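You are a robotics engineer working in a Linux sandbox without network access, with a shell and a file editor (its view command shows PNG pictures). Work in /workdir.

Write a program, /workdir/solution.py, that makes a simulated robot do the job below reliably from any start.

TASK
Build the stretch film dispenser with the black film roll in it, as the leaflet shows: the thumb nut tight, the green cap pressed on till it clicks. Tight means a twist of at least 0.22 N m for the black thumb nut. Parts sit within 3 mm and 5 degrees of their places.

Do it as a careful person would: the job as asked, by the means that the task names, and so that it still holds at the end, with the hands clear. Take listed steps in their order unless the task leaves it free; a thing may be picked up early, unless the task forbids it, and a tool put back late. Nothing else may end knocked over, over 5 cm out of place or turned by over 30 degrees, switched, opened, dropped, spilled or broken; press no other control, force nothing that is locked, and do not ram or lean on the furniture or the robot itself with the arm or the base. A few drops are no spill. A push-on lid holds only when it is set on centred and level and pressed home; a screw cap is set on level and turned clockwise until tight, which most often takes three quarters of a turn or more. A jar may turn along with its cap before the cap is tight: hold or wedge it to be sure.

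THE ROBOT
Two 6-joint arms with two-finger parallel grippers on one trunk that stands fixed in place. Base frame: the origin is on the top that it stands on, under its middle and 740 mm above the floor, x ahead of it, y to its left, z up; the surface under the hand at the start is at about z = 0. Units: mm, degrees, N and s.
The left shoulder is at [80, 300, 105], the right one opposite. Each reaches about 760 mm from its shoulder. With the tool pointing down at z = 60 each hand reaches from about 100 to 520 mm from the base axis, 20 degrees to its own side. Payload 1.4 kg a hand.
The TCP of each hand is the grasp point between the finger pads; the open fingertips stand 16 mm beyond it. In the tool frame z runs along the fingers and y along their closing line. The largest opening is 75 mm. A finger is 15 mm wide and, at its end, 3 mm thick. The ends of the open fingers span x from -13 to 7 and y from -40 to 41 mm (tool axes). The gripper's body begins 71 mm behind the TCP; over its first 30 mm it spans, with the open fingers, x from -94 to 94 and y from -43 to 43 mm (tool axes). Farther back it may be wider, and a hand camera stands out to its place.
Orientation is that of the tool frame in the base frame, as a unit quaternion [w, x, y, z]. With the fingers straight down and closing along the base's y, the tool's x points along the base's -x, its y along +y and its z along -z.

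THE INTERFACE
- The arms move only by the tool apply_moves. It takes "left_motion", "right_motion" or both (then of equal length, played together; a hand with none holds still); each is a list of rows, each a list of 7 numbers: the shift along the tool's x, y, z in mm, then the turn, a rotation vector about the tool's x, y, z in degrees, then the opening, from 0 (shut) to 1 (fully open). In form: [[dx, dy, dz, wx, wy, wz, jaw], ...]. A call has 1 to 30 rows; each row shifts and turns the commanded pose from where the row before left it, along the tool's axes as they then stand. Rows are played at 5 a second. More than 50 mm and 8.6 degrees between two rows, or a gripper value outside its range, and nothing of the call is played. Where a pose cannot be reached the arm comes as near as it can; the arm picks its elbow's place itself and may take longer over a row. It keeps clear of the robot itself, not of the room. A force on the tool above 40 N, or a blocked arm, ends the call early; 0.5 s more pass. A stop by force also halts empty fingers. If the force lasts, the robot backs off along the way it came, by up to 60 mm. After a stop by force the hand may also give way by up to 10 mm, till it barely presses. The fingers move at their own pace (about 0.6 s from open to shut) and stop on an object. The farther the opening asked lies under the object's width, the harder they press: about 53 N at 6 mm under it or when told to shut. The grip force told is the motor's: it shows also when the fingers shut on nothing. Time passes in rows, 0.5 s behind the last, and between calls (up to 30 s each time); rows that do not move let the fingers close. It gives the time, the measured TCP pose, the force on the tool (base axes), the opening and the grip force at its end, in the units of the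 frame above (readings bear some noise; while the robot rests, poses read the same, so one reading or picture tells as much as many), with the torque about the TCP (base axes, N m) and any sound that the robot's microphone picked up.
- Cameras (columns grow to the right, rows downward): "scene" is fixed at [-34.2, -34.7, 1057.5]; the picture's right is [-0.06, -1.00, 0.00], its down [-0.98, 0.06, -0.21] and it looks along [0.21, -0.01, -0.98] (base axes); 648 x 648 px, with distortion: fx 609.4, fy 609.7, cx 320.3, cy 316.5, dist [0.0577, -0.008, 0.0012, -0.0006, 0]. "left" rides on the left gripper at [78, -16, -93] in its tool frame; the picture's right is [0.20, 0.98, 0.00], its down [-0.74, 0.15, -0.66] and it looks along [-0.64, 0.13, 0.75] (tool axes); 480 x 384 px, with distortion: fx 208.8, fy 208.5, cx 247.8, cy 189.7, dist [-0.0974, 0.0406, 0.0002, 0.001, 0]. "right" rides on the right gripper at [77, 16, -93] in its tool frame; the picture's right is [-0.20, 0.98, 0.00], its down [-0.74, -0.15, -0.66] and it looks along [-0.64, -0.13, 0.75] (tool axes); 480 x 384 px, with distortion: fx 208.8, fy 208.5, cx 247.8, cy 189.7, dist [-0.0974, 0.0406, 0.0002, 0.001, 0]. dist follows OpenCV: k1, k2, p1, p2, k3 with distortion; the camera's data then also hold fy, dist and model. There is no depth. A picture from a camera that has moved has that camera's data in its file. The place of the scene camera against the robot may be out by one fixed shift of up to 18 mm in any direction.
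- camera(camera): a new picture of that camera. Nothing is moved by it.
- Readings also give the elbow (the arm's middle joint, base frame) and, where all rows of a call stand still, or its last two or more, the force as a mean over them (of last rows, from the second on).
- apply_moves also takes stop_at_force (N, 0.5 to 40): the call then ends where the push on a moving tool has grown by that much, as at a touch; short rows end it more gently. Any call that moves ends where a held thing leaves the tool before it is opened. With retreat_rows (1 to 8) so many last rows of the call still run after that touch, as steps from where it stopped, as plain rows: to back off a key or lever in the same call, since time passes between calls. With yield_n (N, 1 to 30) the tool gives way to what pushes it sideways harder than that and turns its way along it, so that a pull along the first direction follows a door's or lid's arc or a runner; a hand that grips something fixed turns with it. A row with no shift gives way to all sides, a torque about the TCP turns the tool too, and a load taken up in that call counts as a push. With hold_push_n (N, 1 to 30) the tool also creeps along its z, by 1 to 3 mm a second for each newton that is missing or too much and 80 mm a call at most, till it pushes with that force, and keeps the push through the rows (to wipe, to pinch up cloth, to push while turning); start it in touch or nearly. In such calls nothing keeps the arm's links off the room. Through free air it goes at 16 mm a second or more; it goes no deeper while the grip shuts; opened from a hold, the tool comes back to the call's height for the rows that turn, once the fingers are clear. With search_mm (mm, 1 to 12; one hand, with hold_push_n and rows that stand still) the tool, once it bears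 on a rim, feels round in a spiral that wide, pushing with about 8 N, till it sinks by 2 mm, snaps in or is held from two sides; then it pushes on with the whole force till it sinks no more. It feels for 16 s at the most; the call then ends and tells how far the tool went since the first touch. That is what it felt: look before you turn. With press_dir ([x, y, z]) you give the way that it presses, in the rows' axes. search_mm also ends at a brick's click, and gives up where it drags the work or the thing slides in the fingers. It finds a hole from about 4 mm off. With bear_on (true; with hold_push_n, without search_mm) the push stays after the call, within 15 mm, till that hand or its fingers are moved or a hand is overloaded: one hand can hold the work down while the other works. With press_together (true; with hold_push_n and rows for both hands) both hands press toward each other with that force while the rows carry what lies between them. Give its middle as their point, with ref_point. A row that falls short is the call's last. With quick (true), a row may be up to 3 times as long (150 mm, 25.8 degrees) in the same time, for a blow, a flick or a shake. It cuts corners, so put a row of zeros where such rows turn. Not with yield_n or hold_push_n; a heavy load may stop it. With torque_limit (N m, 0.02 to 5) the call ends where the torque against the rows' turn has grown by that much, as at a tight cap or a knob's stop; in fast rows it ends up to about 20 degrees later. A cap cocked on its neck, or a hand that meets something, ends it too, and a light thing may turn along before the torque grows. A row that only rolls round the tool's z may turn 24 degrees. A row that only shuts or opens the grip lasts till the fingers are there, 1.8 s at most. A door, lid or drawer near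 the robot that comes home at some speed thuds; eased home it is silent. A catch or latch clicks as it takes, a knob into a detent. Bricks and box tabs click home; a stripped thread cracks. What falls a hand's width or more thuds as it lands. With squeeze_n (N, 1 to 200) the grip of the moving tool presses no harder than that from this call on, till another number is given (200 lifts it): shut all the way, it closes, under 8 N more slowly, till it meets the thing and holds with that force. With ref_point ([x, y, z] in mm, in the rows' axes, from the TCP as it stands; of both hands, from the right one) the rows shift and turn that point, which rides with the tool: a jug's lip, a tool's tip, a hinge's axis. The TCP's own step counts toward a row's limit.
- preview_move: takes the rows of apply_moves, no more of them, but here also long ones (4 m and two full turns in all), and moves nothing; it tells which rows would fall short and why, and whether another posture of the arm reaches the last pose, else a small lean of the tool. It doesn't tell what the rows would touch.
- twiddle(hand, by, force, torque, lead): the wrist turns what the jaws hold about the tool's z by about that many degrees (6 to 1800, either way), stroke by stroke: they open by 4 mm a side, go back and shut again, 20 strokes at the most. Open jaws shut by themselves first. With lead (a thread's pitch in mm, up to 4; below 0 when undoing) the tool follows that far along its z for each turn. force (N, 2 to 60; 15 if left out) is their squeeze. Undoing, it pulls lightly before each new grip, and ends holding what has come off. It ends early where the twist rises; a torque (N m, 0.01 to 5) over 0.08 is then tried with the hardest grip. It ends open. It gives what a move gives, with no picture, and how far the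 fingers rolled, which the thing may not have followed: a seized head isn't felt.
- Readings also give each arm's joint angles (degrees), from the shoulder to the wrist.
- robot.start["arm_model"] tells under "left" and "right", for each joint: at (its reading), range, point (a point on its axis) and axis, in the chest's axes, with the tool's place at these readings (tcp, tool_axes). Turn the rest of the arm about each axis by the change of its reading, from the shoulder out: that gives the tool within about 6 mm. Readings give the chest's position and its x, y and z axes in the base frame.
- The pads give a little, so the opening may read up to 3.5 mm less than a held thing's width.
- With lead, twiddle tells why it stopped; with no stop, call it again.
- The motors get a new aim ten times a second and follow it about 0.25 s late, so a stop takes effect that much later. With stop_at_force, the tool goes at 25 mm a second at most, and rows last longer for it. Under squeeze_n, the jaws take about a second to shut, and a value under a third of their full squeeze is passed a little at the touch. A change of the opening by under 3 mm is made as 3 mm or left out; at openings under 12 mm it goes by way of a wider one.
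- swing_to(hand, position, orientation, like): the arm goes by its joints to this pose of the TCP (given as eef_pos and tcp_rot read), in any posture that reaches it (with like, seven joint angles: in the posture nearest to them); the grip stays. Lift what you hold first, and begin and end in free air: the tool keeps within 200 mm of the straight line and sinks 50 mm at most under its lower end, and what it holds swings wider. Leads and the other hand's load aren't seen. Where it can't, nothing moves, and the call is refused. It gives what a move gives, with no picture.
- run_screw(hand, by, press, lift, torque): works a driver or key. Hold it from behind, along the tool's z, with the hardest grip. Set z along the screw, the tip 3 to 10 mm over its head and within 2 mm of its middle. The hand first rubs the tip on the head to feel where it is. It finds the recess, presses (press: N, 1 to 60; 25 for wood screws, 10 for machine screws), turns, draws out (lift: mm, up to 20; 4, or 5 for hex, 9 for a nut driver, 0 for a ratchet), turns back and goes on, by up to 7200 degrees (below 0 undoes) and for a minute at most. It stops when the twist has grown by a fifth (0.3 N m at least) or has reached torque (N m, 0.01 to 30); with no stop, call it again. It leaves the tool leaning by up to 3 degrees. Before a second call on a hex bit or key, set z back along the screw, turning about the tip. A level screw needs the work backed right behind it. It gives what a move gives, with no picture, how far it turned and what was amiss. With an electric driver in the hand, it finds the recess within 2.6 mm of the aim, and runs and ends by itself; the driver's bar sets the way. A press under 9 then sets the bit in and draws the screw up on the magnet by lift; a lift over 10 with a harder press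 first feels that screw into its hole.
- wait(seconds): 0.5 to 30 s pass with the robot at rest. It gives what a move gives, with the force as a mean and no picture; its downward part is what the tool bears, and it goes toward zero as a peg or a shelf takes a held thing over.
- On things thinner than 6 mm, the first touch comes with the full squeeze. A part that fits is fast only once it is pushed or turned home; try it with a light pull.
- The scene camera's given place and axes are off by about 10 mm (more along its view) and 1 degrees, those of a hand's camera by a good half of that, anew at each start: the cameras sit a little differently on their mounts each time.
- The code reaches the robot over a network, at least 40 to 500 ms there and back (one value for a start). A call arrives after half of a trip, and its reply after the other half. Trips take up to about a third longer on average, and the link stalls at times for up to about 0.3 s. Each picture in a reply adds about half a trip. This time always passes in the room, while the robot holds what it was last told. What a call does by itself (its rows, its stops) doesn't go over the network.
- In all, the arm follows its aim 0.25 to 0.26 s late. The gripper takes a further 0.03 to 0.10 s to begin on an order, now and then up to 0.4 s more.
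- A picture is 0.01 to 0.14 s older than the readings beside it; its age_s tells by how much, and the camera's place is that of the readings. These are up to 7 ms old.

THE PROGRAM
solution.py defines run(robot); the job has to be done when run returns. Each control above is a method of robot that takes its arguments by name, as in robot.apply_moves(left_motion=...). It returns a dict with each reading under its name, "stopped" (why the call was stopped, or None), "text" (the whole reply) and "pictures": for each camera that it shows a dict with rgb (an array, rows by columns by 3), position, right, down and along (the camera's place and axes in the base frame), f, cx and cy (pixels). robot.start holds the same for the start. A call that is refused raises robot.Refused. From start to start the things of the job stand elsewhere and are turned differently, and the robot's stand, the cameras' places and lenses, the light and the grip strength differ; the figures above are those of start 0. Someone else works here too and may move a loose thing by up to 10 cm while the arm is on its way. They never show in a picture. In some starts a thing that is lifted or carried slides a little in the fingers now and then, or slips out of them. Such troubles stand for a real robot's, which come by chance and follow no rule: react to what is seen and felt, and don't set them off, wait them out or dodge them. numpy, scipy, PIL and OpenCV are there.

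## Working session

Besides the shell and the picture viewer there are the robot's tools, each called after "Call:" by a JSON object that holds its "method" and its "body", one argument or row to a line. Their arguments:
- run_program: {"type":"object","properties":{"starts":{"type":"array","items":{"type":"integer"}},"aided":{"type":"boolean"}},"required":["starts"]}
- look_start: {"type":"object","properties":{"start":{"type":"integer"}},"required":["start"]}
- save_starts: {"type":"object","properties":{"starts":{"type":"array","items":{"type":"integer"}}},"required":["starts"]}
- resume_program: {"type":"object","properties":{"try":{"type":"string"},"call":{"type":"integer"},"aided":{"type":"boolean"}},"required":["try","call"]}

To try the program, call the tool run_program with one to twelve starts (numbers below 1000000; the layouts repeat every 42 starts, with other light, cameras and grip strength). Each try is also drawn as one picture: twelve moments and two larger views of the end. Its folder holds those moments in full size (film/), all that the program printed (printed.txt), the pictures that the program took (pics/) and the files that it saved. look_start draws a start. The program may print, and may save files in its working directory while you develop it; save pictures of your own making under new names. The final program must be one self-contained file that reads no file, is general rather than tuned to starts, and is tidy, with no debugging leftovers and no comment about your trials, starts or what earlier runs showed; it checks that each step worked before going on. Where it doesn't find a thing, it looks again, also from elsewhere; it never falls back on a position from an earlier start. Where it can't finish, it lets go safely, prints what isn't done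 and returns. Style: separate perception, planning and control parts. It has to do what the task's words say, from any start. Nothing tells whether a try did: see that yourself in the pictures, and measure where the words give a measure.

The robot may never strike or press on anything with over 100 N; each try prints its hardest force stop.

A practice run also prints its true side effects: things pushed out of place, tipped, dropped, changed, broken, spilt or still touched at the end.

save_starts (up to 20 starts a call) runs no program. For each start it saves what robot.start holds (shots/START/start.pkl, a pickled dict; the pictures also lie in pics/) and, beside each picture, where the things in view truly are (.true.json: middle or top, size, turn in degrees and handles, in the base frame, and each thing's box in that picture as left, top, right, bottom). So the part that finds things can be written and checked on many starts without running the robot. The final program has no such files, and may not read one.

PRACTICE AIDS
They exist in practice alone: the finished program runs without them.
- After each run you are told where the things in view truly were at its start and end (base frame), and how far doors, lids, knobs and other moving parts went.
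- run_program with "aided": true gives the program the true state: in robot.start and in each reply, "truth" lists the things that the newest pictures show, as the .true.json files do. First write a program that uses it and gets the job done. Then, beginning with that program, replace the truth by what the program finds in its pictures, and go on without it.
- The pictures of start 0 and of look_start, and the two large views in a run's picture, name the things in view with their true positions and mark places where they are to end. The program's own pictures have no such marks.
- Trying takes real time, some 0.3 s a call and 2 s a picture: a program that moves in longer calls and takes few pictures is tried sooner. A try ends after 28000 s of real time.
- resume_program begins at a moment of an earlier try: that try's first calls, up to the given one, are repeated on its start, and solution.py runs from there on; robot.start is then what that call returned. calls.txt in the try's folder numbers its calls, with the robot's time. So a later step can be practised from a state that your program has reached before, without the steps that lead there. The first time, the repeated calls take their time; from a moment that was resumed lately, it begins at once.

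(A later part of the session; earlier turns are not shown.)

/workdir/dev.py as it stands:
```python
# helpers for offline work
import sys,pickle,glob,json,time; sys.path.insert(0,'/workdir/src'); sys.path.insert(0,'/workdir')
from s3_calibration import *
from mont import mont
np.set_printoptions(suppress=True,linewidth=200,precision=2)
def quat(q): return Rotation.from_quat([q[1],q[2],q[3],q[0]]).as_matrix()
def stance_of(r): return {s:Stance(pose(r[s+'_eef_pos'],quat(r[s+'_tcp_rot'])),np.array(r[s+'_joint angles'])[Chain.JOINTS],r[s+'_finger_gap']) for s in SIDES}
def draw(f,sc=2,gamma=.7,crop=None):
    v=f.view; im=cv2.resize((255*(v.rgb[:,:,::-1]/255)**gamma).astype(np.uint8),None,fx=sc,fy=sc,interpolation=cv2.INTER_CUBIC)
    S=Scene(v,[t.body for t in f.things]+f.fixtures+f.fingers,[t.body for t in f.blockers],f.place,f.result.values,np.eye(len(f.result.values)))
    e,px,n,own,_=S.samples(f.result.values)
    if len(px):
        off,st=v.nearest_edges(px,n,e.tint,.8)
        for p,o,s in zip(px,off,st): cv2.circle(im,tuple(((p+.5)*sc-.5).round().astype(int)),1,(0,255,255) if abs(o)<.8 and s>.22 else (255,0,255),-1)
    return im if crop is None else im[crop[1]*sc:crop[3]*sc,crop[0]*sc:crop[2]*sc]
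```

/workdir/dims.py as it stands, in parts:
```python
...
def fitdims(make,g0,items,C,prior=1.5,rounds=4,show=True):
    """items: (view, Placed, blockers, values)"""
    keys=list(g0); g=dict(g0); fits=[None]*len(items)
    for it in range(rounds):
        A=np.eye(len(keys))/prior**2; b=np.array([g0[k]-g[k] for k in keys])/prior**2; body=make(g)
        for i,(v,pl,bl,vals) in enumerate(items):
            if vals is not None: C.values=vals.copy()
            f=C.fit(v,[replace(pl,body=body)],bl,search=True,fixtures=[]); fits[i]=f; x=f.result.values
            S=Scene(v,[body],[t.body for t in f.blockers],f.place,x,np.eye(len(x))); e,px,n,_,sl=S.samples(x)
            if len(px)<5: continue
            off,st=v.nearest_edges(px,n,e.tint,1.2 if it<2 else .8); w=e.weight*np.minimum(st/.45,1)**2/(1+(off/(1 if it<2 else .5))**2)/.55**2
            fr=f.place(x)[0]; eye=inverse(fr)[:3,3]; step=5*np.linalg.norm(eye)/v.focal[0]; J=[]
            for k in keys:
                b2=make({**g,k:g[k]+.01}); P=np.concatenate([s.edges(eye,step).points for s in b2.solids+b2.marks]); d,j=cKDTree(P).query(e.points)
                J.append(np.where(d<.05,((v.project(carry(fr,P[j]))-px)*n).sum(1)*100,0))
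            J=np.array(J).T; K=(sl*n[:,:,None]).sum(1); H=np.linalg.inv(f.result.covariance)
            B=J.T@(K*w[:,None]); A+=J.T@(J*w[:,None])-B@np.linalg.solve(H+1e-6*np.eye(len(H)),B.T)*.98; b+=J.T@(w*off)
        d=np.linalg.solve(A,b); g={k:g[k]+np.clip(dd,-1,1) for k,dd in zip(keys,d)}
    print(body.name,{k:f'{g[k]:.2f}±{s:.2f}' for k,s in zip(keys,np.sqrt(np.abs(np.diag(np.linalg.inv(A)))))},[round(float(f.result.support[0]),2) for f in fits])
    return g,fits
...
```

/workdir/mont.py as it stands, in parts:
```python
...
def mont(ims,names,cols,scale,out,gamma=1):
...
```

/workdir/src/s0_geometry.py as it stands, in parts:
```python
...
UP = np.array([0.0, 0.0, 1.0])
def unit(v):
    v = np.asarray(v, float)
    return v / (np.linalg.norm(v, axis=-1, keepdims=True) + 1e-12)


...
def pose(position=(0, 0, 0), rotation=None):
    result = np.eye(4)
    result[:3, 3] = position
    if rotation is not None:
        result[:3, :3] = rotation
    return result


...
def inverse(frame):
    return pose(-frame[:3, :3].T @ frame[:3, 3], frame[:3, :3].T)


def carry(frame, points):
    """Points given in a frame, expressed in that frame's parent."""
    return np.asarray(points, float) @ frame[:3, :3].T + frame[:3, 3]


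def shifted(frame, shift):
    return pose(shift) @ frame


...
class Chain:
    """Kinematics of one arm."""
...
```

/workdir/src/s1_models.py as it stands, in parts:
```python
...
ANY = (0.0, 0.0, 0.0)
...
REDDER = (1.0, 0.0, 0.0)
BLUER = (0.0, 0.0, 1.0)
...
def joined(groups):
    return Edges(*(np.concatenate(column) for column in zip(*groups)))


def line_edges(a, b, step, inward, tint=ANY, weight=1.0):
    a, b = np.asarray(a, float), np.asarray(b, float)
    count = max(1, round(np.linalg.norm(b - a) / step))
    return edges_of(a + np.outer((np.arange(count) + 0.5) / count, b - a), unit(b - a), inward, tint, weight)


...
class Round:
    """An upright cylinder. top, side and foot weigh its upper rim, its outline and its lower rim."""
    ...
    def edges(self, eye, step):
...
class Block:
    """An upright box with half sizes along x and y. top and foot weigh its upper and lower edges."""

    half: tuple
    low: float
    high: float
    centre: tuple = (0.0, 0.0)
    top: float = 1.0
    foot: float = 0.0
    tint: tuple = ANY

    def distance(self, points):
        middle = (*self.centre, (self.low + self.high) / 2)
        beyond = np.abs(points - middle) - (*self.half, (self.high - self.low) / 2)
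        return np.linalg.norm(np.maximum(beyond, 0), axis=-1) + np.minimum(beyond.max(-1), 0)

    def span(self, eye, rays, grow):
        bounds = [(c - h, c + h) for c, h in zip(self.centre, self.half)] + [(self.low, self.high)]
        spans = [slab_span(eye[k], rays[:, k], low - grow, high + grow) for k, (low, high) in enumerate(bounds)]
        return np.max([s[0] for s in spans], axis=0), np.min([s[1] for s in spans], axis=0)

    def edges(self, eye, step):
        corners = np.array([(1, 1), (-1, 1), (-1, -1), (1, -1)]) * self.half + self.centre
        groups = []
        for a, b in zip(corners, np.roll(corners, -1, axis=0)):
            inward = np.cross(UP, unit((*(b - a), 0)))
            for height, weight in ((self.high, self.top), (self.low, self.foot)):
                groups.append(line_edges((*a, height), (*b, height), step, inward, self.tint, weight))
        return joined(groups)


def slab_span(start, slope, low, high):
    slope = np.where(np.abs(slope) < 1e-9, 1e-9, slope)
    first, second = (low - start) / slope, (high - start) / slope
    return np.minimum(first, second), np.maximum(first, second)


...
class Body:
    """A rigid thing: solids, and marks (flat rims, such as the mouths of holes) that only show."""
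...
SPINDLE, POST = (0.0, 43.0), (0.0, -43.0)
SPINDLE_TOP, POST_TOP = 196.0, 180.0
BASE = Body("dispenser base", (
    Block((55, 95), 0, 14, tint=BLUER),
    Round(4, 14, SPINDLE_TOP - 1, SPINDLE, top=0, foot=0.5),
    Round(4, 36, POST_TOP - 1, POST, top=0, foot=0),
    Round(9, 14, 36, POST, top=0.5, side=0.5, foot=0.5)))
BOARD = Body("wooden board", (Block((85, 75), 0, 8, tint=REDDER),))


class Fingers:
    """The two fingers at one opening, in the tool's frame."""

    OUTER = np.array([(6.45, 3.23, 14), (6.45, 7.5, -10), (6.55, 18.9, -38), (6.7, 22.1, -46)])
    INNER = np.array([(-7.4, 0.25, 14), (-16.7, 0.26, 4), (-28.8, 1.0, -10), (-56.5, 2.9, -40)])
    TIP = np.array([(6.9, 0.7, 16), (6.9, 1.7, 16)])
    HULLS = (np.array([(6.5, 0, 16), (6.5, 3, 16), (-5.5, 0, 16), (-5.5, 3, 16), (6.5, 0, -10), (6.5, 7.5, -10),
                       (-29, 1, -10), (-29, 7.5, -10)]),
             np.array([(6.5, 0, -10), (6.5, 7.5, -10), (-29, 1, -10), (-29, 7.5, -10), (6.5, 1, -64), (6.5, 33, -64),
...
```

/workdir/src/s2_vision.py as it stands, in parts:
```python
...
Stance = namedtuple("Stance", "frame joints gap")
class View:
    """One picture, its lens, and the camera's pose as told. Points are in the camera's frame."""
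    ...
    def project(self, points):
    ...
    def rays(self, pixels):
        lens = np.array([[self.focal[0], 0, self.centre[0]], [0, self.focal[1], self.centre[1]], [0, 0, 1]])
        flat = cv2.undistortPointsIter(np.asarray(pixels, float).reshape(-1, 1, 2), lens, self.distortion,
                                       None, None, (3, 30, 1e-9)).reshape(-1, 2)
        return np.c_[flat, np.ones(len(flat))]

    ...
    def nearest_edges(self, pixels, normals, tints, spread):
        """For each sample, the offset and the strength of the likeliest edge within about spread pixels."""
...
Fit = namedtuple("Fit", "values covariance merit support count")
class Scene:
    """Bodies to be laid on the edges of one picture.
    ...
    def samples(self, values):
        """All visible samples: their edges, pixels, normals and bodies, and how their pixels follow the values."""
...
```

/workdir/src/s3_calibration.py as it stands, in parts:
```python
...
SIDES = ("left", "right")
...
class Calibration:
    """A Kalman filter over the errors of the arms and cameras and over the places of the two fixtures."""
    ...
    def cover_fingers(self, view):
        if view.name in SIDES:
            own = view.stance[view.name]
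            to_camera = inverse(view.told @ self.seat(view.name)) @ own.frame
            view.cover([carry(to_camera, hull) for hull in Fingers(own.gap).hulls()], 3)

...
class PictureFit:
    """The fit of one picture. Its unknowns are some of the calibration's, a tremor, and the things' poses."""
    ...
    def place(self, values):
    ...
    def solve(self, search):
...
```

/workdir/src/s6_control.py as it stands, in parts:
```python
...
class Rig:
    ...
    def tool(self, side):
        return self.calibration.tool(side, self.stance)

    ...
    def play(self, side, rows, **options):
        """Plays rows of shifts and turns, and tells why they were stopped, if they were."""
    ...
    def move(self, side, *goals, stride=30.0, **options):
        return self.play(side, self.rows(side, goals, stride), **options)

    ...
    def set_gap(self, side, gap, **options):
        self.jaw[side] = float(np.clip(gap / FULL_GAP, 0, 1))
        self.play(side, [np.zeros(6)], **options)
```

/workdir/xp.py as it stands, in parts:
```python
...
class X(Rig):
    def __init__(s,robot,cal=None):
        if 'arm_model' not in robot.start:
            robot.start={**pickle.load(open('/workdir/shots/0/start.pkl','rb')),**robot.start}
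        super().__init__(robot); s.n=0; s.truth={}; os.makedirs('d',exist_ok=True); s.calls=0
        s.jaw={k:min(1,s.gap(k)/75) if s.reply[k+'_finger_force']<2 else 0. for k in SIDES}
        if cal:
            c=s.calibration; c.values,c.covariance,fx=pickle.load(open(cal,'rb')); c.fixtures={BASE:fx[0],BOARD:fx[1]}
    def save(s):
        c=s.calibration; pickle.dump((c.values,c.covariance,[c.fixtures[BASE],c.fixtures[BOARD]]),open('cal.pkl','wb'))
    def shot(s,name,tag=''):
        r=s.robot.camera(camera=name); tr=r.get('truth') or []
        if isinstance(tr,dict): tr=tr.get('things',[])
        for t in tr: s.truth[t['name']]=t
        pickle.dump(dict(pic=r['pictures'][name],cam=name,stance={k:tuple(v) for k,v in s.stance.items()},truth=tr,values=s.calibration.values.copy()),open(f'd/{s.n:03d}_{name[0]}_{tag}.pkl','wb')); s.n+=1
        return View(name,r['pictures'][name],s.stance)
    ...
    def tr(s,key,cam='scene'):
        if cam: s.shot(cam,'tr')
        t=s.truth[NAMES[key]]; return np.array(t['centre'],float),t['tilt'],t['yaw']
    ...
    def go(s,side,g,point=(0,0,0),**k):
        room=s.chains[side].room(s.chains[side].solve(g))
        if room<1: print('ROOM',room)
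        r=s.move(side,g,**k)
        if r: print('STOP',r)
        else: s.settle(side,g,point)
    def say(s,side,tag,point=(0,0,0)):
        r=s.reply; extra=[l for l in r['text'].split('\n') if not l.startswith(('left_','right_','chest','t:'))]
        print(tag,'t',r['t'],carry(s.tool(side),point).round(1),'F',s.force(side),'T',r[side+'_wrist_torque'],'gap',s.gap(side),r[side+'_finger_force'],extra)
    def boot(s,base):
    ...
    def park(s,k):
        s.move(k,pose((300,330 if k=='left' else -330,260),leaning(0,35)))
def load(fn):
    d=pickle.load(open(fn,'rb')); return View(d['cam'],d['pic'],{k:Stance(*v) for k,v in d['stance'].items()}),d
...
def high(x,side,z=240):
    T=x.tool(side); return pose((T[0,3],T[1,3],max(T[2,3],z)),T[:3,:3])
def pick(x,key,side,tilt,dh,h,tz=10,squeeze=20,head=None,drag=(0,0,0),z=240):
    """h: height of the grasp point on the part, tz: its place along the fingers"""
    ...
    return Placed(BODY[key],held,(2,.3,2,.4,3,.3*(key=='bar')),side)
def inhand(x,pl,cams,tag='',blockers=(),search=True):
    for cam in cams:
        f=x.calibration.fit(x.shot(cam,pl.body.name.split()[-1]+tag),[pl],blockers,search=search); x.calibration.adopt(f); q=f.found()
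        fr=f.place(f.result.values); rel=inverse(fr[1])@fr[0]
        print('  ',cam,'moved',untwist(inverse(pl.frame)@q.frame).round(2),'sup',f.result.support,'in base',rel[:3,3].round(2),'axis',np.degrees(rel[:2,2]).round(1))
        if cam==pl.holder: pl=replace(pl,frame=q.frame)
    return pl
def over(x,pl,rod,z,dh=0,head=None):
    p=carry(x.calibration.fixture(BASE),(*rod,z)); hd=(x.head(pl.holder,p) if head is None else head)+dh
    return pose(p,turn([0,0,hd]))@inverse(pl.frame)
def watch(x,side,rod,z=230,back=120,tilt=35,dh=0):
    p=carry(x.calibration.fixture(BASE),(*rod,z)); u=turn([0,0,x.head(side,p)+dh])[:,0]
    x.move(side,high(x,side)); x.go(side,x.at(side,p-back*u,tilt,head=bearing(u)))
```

View /workdir/v/m.png

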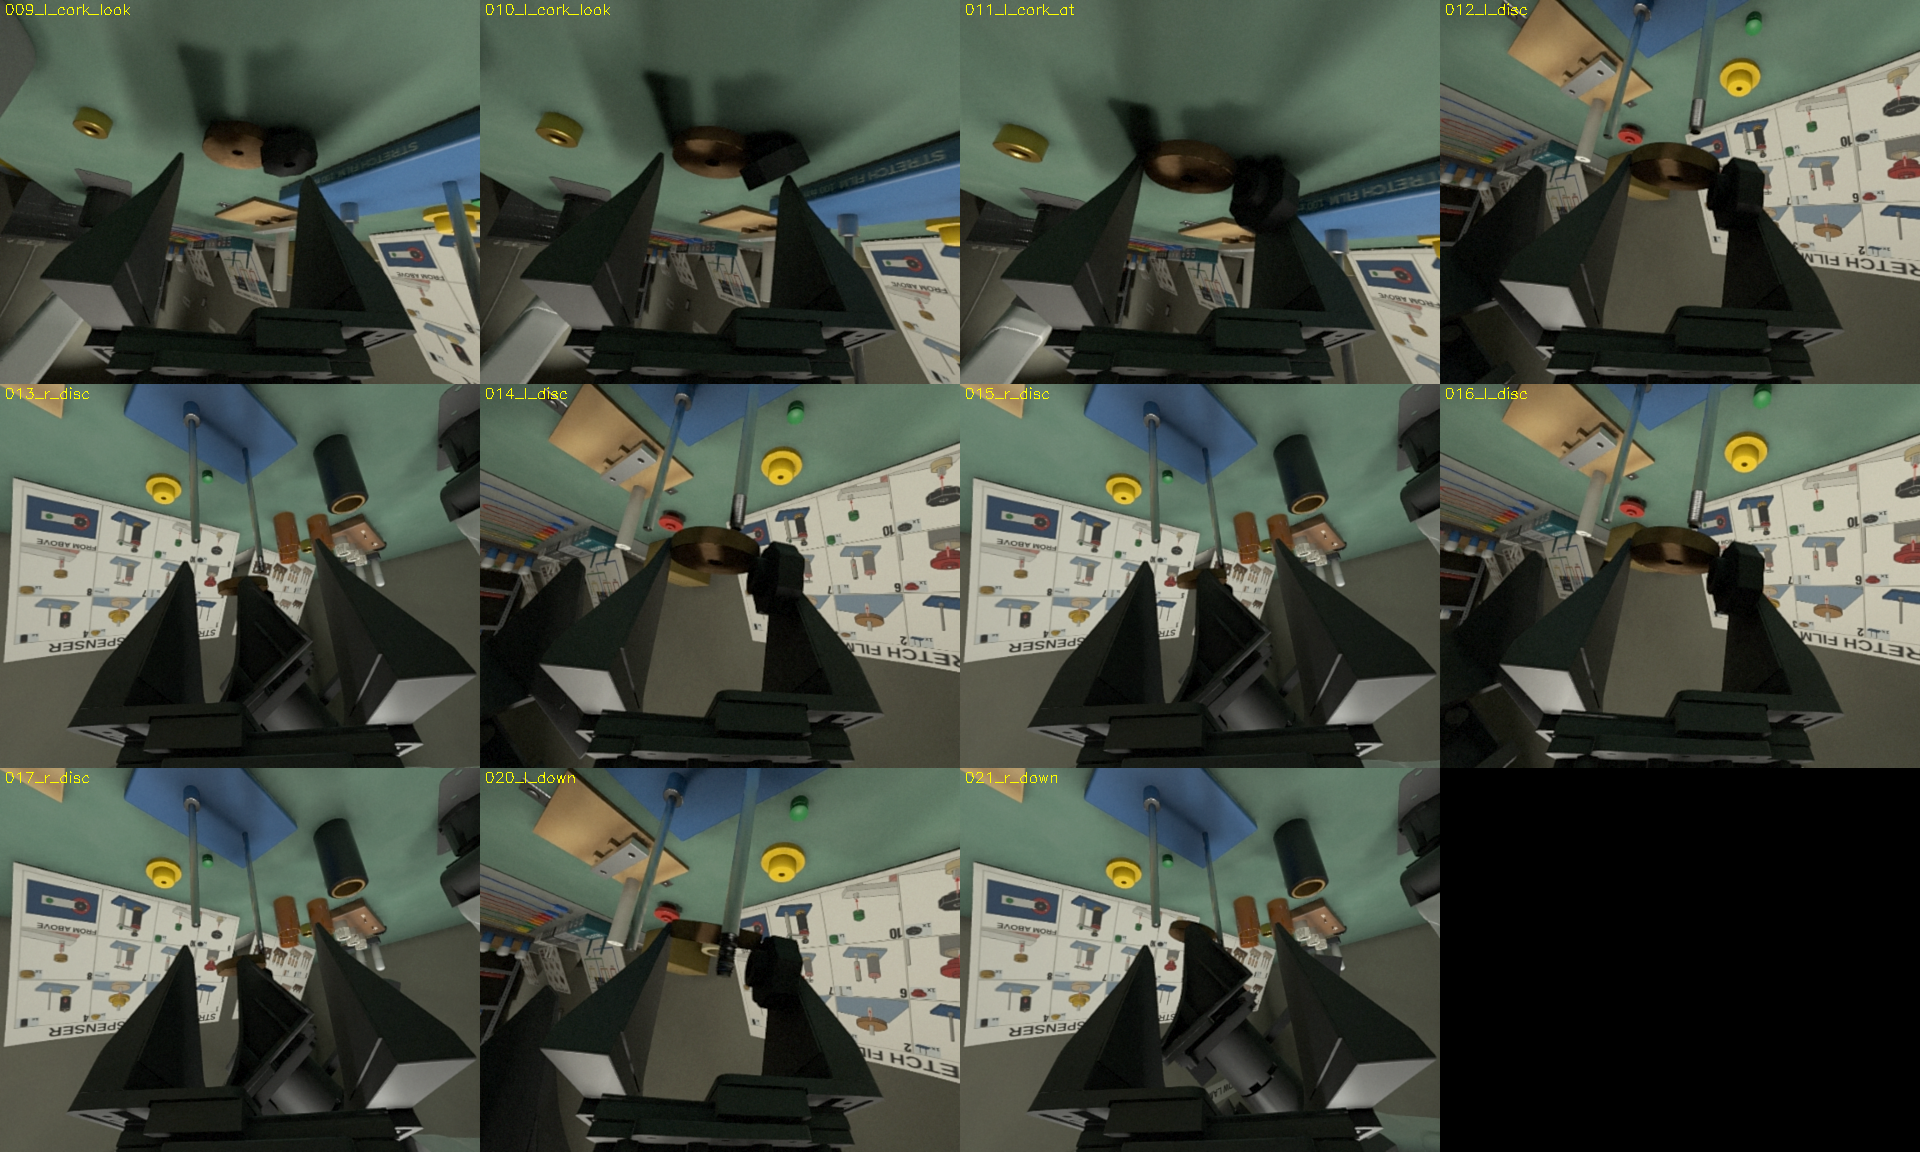

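```bash
cd /workdir; grep -n -B2 -A2 preview runs/009_start0/calls.txt; cp runs/008_start0/cal.pkl cal_boot.pkl; cat > solution.py <<'E'
import sys; sys.path.insert(0,'/workdir')
from xp import *
def run(robot):
    x=X(robot,'/workdir/cal_boot.pkl')
    s,o='right','left'; pl=pick(x,'cork',s,30,-23,5,tz=12,drag=(-15,-15,0),squeeze=40)
    x.move(s,high(x,s,235)); x.go(s,over(x,pl,SPINDLE,206)); watch(x,o,SPINDLE)
    for i in range(2):
        pl=inhand(x,pl,[s,o]); print(x.tr('cork',None)); x.go(s,over(x,pl,SPINDLE,201),pl.position)
    pl=inhand(x,pl,[s,o]); print(x.tr('cork',None)); x.say(s,'hover',pl.position); pickle.dump(pl.frame,open('held.pkl','wb')); x.save()
    for z in (190,170,140,115):
        print(x.move(s,over(x,pl,SPINDLE,z),stride=3,stop_at_force=10)); x.say(s,'down',pl.position); x.shot(s,'down'); x.shot(o,'down'); print(x.tr('cork',None))
    x.set_gap(s,75); x.say(s,'open'); x.play(s,[np.zeros(6)]*3); x.say(s,'open'); x.shot(s,'open'); x.shot(o,'open')
    x.move(s,x.tool(s)@pose((0,0,-60))); x.shot(s,'away'); print(x.tr('cork'))
E
sed -i "s/not l.startswith(('left_','right_','chest','t:'))/not l.startswith(('left','right','chest','t:'))/" xp.py
```

```text
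44-44 47.2 s camera
45-45 49.8 s apply_moves
46:46 50.0 s preview_move
47-47 50.2 s camera
48-48 51.2 s apply_moves
```

Call:
{"method": "resume_program", "body": {
  "try": "009_start0",
  "call": 45,
  "aided": true
}}

```text
start 0: the program ran to its end; ended at 117 s after 71 calls; force stops 0; side effects: none; picture: runs/010_start0/film.png
truly, at the start (base frame, mm): cork brake disc middle [169.0, -22.0, 5.0], turned 90.0 degrees; yellow core plug middle [457.0, 14.0, 14.0], turned 161.0 degrees; black film roll middle [224.0, 171.0, 53.0], turned 63.0 degrees; red core plug middle [495.0, -272.0, 18.0], turned -116.0 degrees; white guide roller middle [388.0, -245.0, 69.0], turned -90.0 degrees; bridge bar middle [334.0, -193.0, 23.0], turned -91.0 degrees; brass collar middle [68.0, -56.0, 6.0], turned 101.0 degrees; black thumb nut middle [195.0, 4.0, 11.0], turned -48.0 degrees; green end cap middle [389.0, 57.0, 9.0], turned 179.0 degrees; amber shade middle [395.0, 290.0, 43.0], turned 90.0 degrees; amber shade middle [445.0, 370.0, 43.0], turned 90.0 degrees; amber shade middle [345.0, 370.0, 43.0], turned 90.0 degrees; silver knob middle [280.0, 300.0, 9.0], turned 90.0 degrees; silver knob middle [260.0, 370.0, 9.0], turned 90.0 degrees; brass sleeve middle [435.0, 485.0, 15.0], turned 90.0 degrees; brass sleeve middle [435.0, 570.0, 15.0], turned 90.0 degrees
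truly, at the end (base frame, mm): cork brake disc middle [305.0, 58.0, 23.0], turned 99.0 degrees; yellow core plug middle [457.0, 14.0, 14.0], turned 161.0 degrees; black film roll middle [224.0, 171.0, 53.0], turned 63.0 degrees; red core plug middle [495.0, -272.0, 18.0], turned -116.0 degrees; white guide roller middle [388.0, -245.0, 69.0], turned -90.0 degrees; bridge bar middle [334.0, -193.0, 23.0], turned -91.0 degrees; brass collar middle [68.0, -56.0, 6.0], turned 101.0 degrees; black thumb nut middle [194.0, 6.0, 10.0], turned -54.0 degrees; green end cap middle [389.0, 57.0, 9.0], turned 179.0 degrees; dispenser base middle [305.0, 15.0, 98.0], turned -90.0 degrees; silver knob middle [280.0, 300.0, 9.0], turned 90.0 degrees; amber shade middle [395.0, 290.0, 43.0], turned 90.0 degrees; amber shade middle [345.0, 370.0, 43.0], turned 90.0 degrees; leaflet middle [635.0, 56.0, 133.0], turned -82.0 degrees; amber shade middle [445.0, 370.0, 43.0], turned 90.0 degrees
cork seen [-1.7  1.4  1.8] sup 0.83
cork seen [-3.6  1.6  2.1] sup 0.60
at t 70.6 [163.7 -21.6  10.2] F [ -1.3 -11.6  18.6] T [0.3, 0.56, 0.52] gap 74.5 0.1 []
shut t 73.8 [170.2 -11.8  10.6] F [-1.9 -3.3 12.6] T [-0.25, 0.08, 0.04] gap 51.6 36.6 []
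   right moved [ 9.18 -0.25  0.14 -0.11 -0.38 -0.  ] sup [0.71 0.95 0.  ] in base [  6.19  51.31 201.27] axis [0.2 0.3]
   left moved [ 1.85 -0.06  0.49  0.15  0.8   0.  ] sup [0.61 0.82 0.87] in base [  6.88  52.3  201.93] axis [0.9 0.7]
(array([312.,  66., 205.]), 1, 99.0)
   right moved [ 1.54 -0.15 -0.02 -0.04 -0.4  -0.  ] sup [0.76 0.99 0.  ] in base [  1.77  43.61 201.16] axis [-0.2 -0.1]
   left moved [-0.36 -0.02  1.    0.25 -0.25 -0.  ] sup [0.59 0.85 0.87] in base [  0.96  43.45 202.45] axis [-0.1 -0.6]
(array([306.,  58., 206.]), 0, 98.0)
   right moved [ 0.05 -0.23 -0.2  -0.09  0.08  0.  ] sup [0.78 0.96 0.  ] in base [  0.82  43.61 201.22] axis [-0.2 -0.1]
   left moved [-0.26 -0.06  1.23  0.34 -0.19  0.  ] sup [0.62 0.87 0.87] in base [ -0.1   43.5  202.62] axis [ 0.  -0.5]
(array([305.,  57., 206.]), 1, 98.0)
hover t 101.2 [306.5  58.4 201.4] F [ 0.6 -0.4  0.5] T [0.0, -0.01, 0.05] gap 51.5 36.1 []
None
down t 103.9 [306.8  57.8 186. ] F [1.1 2.8 2. ] T [-0.04, 0.03, -0.01] gap 51.5 36.5 []
(array([304.,  57., 190.]), 2, 98.0)
None
down t 106.3 [306.9  57.3 169.5] F [-2.3 -2.8 -2.2] T [0.03, -0.03, -0.07] gap 51.5 36.3 []
(array([305.,  57., 174.]), 1, 99.0)
None
down t 109.4 [305.5  58.3 140.9] F [ 0.2  0.  -0.6] T [-0.04, -0.01, -0.01] gap 51.5 36.2 []
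(array([304.,  57., 145.]), 1, 99.0)
None
down t 112.4 [305.4  58.3 114.9] F [0.7 1.2 0.1] T [-0.09, 0.04, -0.06] gap 51.5 36.4 []
(array([304.,  57., 119.]), 1, 99.0)
open t 114.0 [301.8  54.3 133.5] F [1.7 2.9 0.2] T [-0.03, 0.06, 0.04] gap 74.5 0.1 []
open t 115.2 [301.8  54.3 133.5] F [1.3 1.7 1. ] T [-0.02, 0.04, 0.02] gap 74.5 0.1 []
(array([305.,  58.,  23.]), 0, 99.0)
```

```bash
cd /workdir; cat > bundle.py <<'E'
from xp import *
from scipy.spatial import cKDTree
import s3_calibration as s3
def bundle(makers,g0,sig,items,C,rounds=6,spread0=2.5,freeze=False):
    """makers: {name: make(g)->Body}; items: dict(view, things=[Placed], blockers, fixtures=[names], fingers)"""
    keys=[k for k in g0 if sig.get(k,1.5)>0]; g=dict(g0); nC=len(C.values); n=nC+len(keys)
    P0=np.concatenate(list(C.PRIOR.values())); loc=[None]*len(items); frames={b.name:f for b,f in C.fixtures.items()}; fits=[None]*len(items)
    for it in range(rounds):
        spread=max(.8,spread0*.7**it); B={k:m(g) for k,m in makers.items()}; B2={k:{q:m({**g,k:g[k]+.01}) for q,m in makers.items()} for k in keys}
        C.fixtures={B.get(k,{BASE.name:BASE,BOARD.name:BOARD}[k]):f for k,f in frames.items()}; FX={b.name:b for b in C.fixtures}
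        pr=np.r_[P0*(1e-3 if freeze else 1),[sig.get(k,1.5) for k in keys]]; A=np.diag(pr**-2.); b=np.r_[-C.values*(not freeze),[g0[k]-g[k] for k in keys]]/pr**2; keep=[]; res=[]
        for i,I in enumerate(items):
            v=I['view']; th=[replace(t,body=B.get(t.body.name,t.body)) for t in I.get('things',[])]
            f=PictureFit(C,v,th,I.get('blockers',[]),[FX[k] for k in I.get('fixtures',[])],I.get('fingers',False)); C.cover_fingers(v); fits[i]=f
            dl=np.concatenate([C.TREMOR,C.SEAT_TREMOR]+[np.array(t.doubt)[fr] for t,fr in zip(th,f.free)]); nk=len(f.known)
            if loc[i] is None:
                loc[i]=np.zeros(len(dl))
                if th:
                    cov=C.covariance; C.covariance=np.eye(nC)*1e-6; f.solve(True); C.covariance=cov; loc[i]=f.result.values[nk:]
            x=np.r_[C.values[f.known],loc[i]]; bodies=[t.body for t in th]+f.fixtures+f.fingers
            S=Scene(v,bodies,[t.body for t in f.blockers],f.place,x,np.eye(len(x))); e,px,nr,own,sl=S.samples(x); f.result=Fit(x,np.eye(len(x)),0,0,0)
            if len(px)<5: keep.append(None); continue
            off,st=v.nearest_edges(px,nr,e.tint,spread); w=e.weight*np.minimum(st/.45,1)**2/(1+(off/(.7*spread))**2)/.55**2; res.append(np.abs(off[w>.5])); FR=f.place(x)
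            J=np.zeros((len(px),n)); K=(sl*nr[:,:,None]).sum(1); J[:,f.known]=K[:,:nk]; L=K[:,nk:]
            for bi,body in enumerate(bodies):
                m=own==bi
                if getattr(body,'name',None) not in makers or not m.any(): continue
                eye=inverse(FR[bi])[:3,3]; step=5*np.linalg.norm(eye)/v.focal[0]
                for j,k in enumerate(keys):
                    b2=B2[k][body.name]
                    if b2==body: continue
                    P=np.concatenate([s.edges(eye,step).points for s in b2.solids+b2.marks]); d,q=cKDTree(P).query(e.points[m]+0)
                    d2,q2=cKDTree(np.concatenate([s.edges(eye,step).points[s.edges(eye,step).weight>0] for s in b2.solids+b2.marks])).query(e.points[m])
                    P=np.concatenate([s.edges(eye,step).points[s.edges(eye,step).weight>0] for s in b2.solids+b2.marks])
                    J[m,nC+j]=np.where(d2<.05,((v.project(carry(FR[bi],P[q2]))-px[m])*nr[m]).sum(1)*100,0)
            H=L.T@(L*w[:,None])+np.diag(dl**-2.); h=L.T@(w*off)-loc[i]/dl**2; X_=J.T@(L*w[:,None]); Hi=np.linalg.inv(H)
            A+=J.T@(J*w[:,None])-X_@Hi@X_.T; b+=J.T@(w*off)-X_@Hi@h; keep.append((Hi,h,X_))
        d=np.linalg.solve(A,b); C.values=C.values+d[:nC]; g.update({k:g[k]+dd for k,dd in zip(keys,d[nC:])})
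        for i,kp in enumerate(keep):
            if kp: loc[i]=loc[i]+kp[0]@(kp[1]-kp[2].T@d)
    sd=np.sqrt(np.diag(np.linalg.inv(A)))[nC:]
    print({k:f'{g[k]:.2f}±{s:.2f}' for k,s in zip(keys,sd)},'res %.3f'%np.median(np.concatenate(res)),'tremor',np.std([l[:6] for l in loc],0))
    return g,fits
E
cat > u3.py <<'E'
from bundle import *
st=pickle.load(open('shots/0/start.pkl','rb')); C=Calibration({s:Chain(st,s) for s in SIDES}); C.values,C.covariance,fx=pickle.load(open('cal_boot.pkl','rb')); C.fixtures={BASE:fx[0],BOARD:fx[1]}; S0=stance_of(st)
items=[]
for fn in sorted(glob.glob('runs/005_start0/d/*_b*.pkl')):
    d=pickle.load(open(fn,'rb')); items.append(dict(view=View(d['side'],d['pic'],{**S0,d['side']:Stance(pose(d['p'],d['R']),d['q'],d['gap'])}),fixtures=[BASE.name,BOARD.name],fingers=True))
for fn in sorted(glob.glob('runs/008_start0/d/*_[lr]_*.pkl')):
    if any(k in fn for k in('cal','cap','bar','nut')): items.append(dict(view=load(fn)[0],fixtures=[BASE.name,BOARD.name],fingers=True))
mk={BASE.name:lambda g:Body(BASE.name,(Block((g['hx'],g['hy']),0,g['h'],tint=BLUER),Round(g['r'],g['h'],g['z1'],(0,g['y1']),top=.5,foot=.5),Round(g['r2'],g['zs'],g['z2'],(g['x2'],g['y2']),top=.5,foot=0),Round(g['rs'],g['h'],g['zs'],(g['x2'],g['y2']),top=.5,side=.5,foot=.5))),
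 BOARD.name:lambda g:Body(BOARD.name,(Block((g['bx'],g['by']),0,g['bz'],tint=REDDER),))}
g0=dict(hx=55,hy=95,h=18,r=4,r2=4,z1=195,y1=43,y2=-43,x2=0,zs=37,z2=180,rs=9,bx=85,by=75,bz=8)
g,F=bundle(mk,g0,dict(h=0,bz=0,y1=0,z1=.5),items,C,8,4)
for n in C.index: print(n,C.values[C.index[n]])
mont([draw(F[i],3,.7)[:800,150:1300] for i in (3,9,21,25,len(F)-1,len(F)-5)],['']*6,3,.55,'v/m.png')
E
python3 u3.py
```

```text
{'hx': '53.79±0.05', 'hy': '94.44±0.09', 'r': '3.83±0.02', 'r2': '3.86±0.02', 'z1': '197.26±0.18', 'y2': '-42.57±0.07', 'x2': '0.44±0.04', 'zs': '38.63±0.14', 'z2': '181.12±0.16', 'rs': '8.59±0.05', 'bx': '85.44±0.08', 'by': '75.40±0.08'} res 0.121 tremor [0.76 0.5  0.48 0.21 0.17 0.11]
left arm [-0.44  0.55 -1.97  1.5  -0.02 -2.92 -0.09  1.05  0.85]
right arm [ 0.21  0.19 -1.61  1.37  0.27  1.56  0.17  0.98  0.42]
left [ 0.24 -3.04  7.28 -0.34  0.43 -0.35]
right [-1.71 -2.71 10.09  0.4   0.59 -0.26]
scene [0. 0. 0. 0. 0. 0.]
dispenser base [-0.07  2.47  0.06]
wooden board [1.73 1.48 0.22]
```

View /workdir/v/m.png

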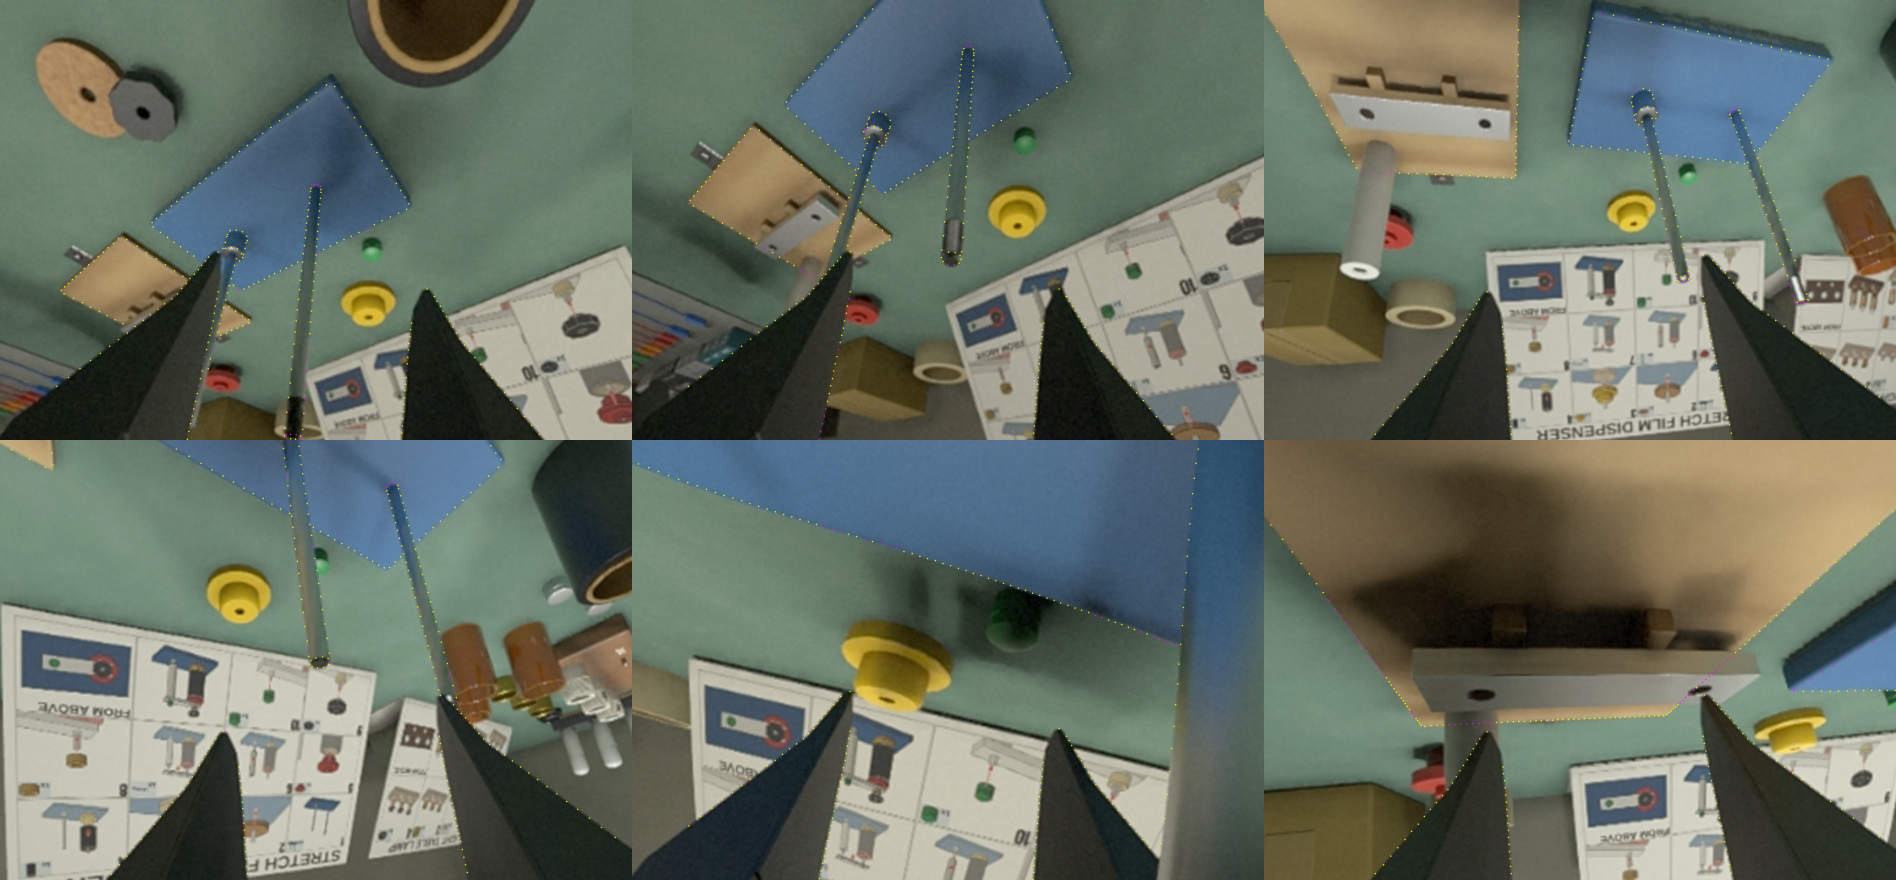

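```bash
cd /workdir; python3 - <<'E'
p='/workdir/src/s1_models.py'; s=open(p).read()
s=s.replace('''    foot: float = 0.0
    tint: tuple = ANY

    def distance(self, points):
        middle''','''    foot: float = 0.0
    tint: tuple = ANY
    bevel: float = 0.0

    def distance(self, points):
        middle''')
s=s.replace('''            for height, weight in ((self.high, self.top), (self.low, self.foot)):
                groups.append(line_edges((*a, height), (*b, height), step, inward, self.tint, weight))
        return joined(groups)
''','''            beyond, above = (eye - (*a, 0)) @ inward, eye[2] - self.high
            facing = unit(beyond * UP - above * inward if beyond > 0 < above else UP - inward)
            upper = self.high * UP + self.bevel * (inward - UP + facing)
            for shift, weight in ((upper, self.top), (self.low * UP, self.foot)):
                groups.append(line_edges((*a, 0) + shift, (*b, 0) + shift, step, inward, self.tint, weight))
        return joined(groups)
''')
s=s.replace('''        bounds = [(c - h, c + h) for c, h in zip(self.centre, self.half)] + [(self.low, self.high)]
        spans = [slab_span(eye[k], rays[:, k], low - grow, high + grow) for k, (low, high) in enumerate(bounds)]
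''','''        bounds = [(c - h, c + h) for c, h in zip(self.centre, self.half)] + [(self.low, self.high)]
        grow -= self.bevel
        spans = [slab_span(eye[k], rays[:, k], low - grow, high + grow) for k, (low, high) in enumerate(bounds)]
''')
open(p,'w').write(s)
s=open('u3.py').read()
s=s.replace("0,g['h'],tint=BLUER)","0,g['h'],tint=BLUER,bevel=g['bev'])").replace("bz=8)","bz=8,bev=2)").replace("dict(h=0,bz=0,y1=0,z1=.5)","dict(h=1,bz=1,y1=0,z1=0)").replace("z1=195","z1=196")
open('u3.py','w').write(s)
E
python3 u3.py; python3 - <<'E'
import sys; sys.path.insert(0,'/workdir')
from xp import *
ims=[]
for fn in ['runs/009_start0/d/012_l_disc.pkl','runs/009_start0/d/014_l_disc.pkl']+sorted(glob.glob('runs/005_start0/d/?02[03]_b*')):
    d=pickle.load(open(fn,'rb')); ims.append(d['pic']['rgb'][:,:,::-1][80:240,100:340][::-1,::-1].copy())
mont(ims,['']*6,3,2.6,'v/m.png',.7)
E
```

```text
{'hx': '54.39±0.11', 'hy': '95.04±0.14', 'h': '16.51±0.21', 'r': '3.84±0.02', 'r2': '3.87±0.02', 'y2': '-42.71±0.08', 'x2': '0.28±0.05', 'zs': '37.08±0.22', 'z2': '179.86±0.11', 'rs': '8.59±0.05', 'bx': '85.40±0.09', 'by': '75.35±0.09', 'bz': '6.98±0.23', 'bev': '1.71±0.34'} res 0.121 tremor [0.68 0.56 0.46 0.21 0.16 0.13]
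left arm [-0.4   0.26 -1.35  1.14 -0.06 -2.95  0.1   0.82  1.04]
right arm [ 0.17  0.14 -1.09  1.17  0.3   1.59  0.1   0.85  0.4 ]
left [ 0.28 -3.04  7.27 -0.34  0.42 -0.34]
right [-1.71 -2.71 10.09  0.4   0.58 -0.25]
scene [0. 0. 0. 0. 0. 0.]
dispenser base [0.02 1.87 0.02]
wooden board [1.12 0.67 0.13]
```

View /workdir/v/m.png

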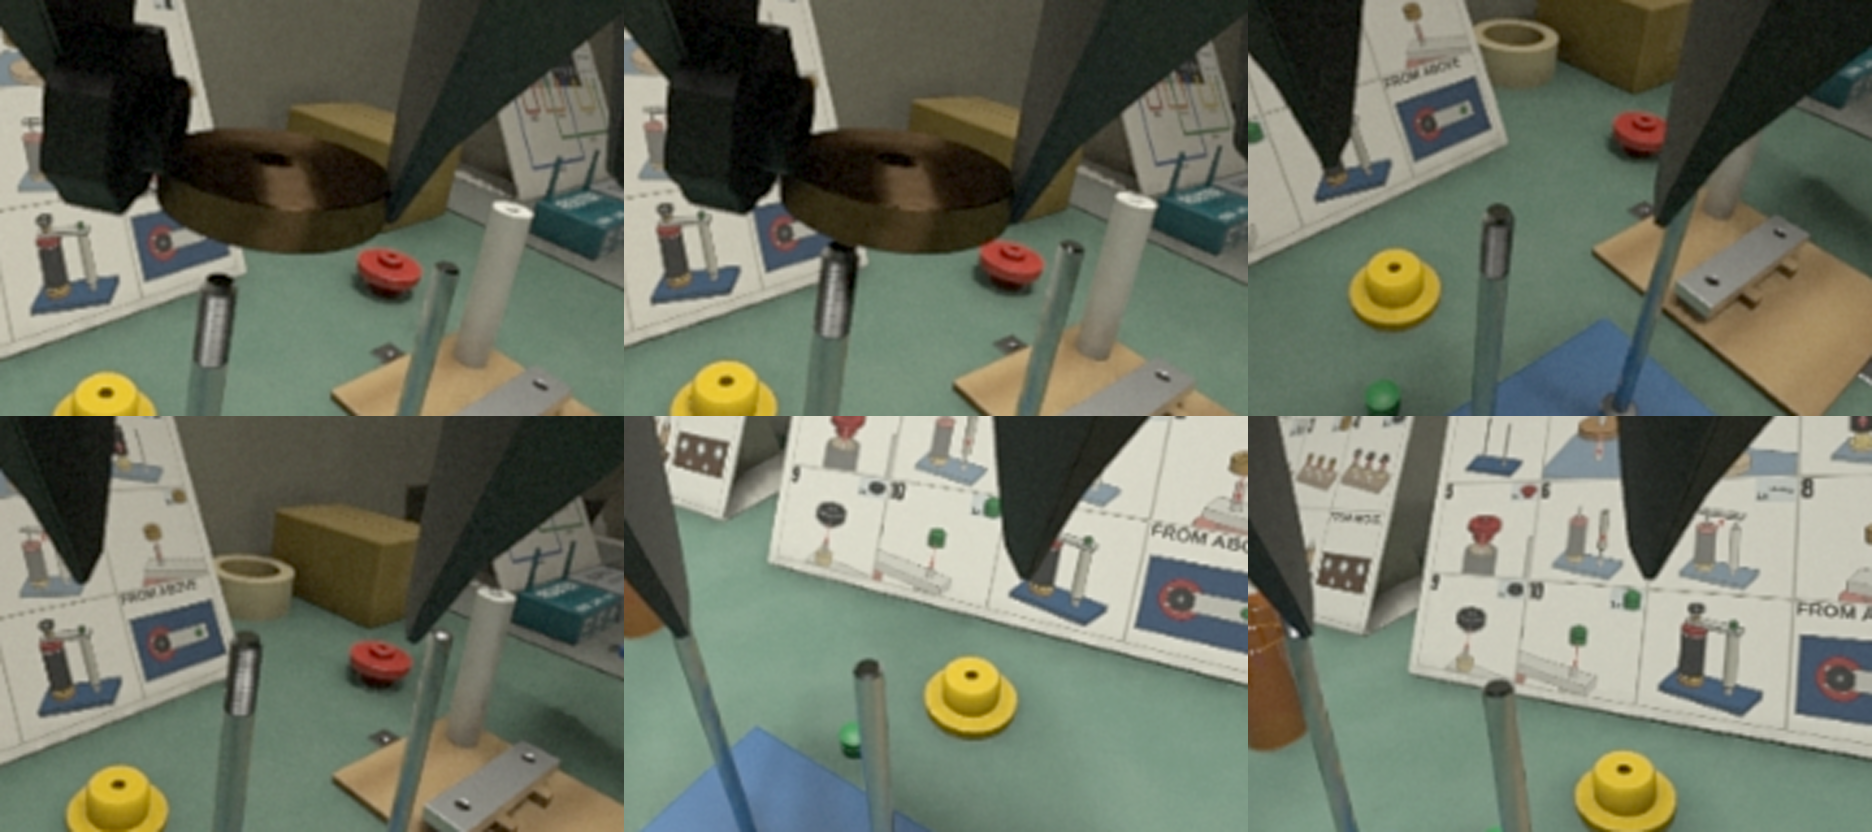

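```bash
cd /workdir; python3 - <<'E'
p='/workdir/src/s1_models.py'; s=open(p).read()
i=s.index('BASE = Body('); j=s.index('class Fingers')
s=s[:i]+'''BASE = Body("dispenser base", (
    Block((54.5, 95), 0, 17.7, tint=BLUER, bevel=1.7),
    Round(3.85, 17.7, SPINDLE_TOP + 1, SPINDLE, top=0.5, foot=0.5),
    Round(3.85, 38, POST_TOP + 1, POST, top=0.5, foot=0),
    Round(8.6, 17.7, 38, POST, top=0.5, side=0.5, foot=0.5)))
BOARD = Body("wooden board", (Block((85.3, 75.3), 0, 8, tint=REDDER),))


'''+s[j:]
open(p,'w').write(s)
E
cat >> xp.py <<'E'
def align(x,pl,rod,z,other,n=2,dh=0,head=None,key=None,blockers=()):
    s=pl.holder
    for i in range(n):
        pl=inhand(x,pl,[s]+([other] if other else []),blockers=blockers)
        if key: print('   truth',x.tr(key,None))
        x.go(s,over(x,pl,rod,z,dh,head),pl.position)
    return pl
def down(x,pl,rod,zs,key,other,dh=0,head=None,force=10,off=(0,0,0),stride=3):
    s=pl.holder
    for z in zs:
        r=x.move(s,shifted(over(x,pl,rod,z,dh,head),off),stride=stride,stop_at_force=force); x.say(s,f'down {z}',pl.position); x.shot(s,key+'_down'); x.shot(other,key+'_down'); print('   truth',x.tr(key,None))
        if r: return r
def leave(x,s,key,gap=75,back=60):
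    x.set_gap(s,gap,squeeze_n=200); x.say(s,'open'); x.move(s,x.tool(s)@pose((0,0,-back)),stride=15); x.shot(s,key+'_away'); print(key,'ends',x.tr(key),'calls'); x.move(s,high(x,s,250)); x.save(); x.robot.wait(seconds=.5)
E
cat > solution.py <<'E'
import sys; sys.path.insert(0,'/workdir')
from xp import *
def run(robot):
    x=X(robot); x.boot((305,15))
    s,o='right','left'; pl=pick(x,'cork',s,30,-23,5.5,tz=12,drag=(-15,-15,0),squeeze=40)
    x.move(s,high(x,s,235)); x.go(s,over(x,pl,SPINDLE,206)); watch(x,o,SPINDLE)
    pl=align(x,pl,SPINDLE,202,o,key='cork'); down(x,pl,SPINDLE,(188,112),'cork',o); leave(x,s,'cork'); x.park(s)
    s,o='left','right'; pl=pick(x,'yellow',s,30,0,5,tz=12,squeeze=40)
    x.move(s,high(x,s,235)); x.go(s,over(x,pl,SPINDLE,206)); watch(x,o,SPINDLE)
    pl=align(x,pl,SPINDLE,202,o,key='yellow'); u=x.tool(s)[:3,1]
    for d in (4,3,2,1):
        x.go(s,shifted(over(x,pl,SPINDLE,202),d*u),pl.position); print('OFFSET',d)
        r=down(x,pl,SPINDLE,(186,),'yellow',o,off=d*u,force=8,stride=2)
        if not r: break
    down(x,pl,SPINDLE,(160,112),'yellow',o); leave(x,s,'yellow')
E
```

```text
(no output)
```

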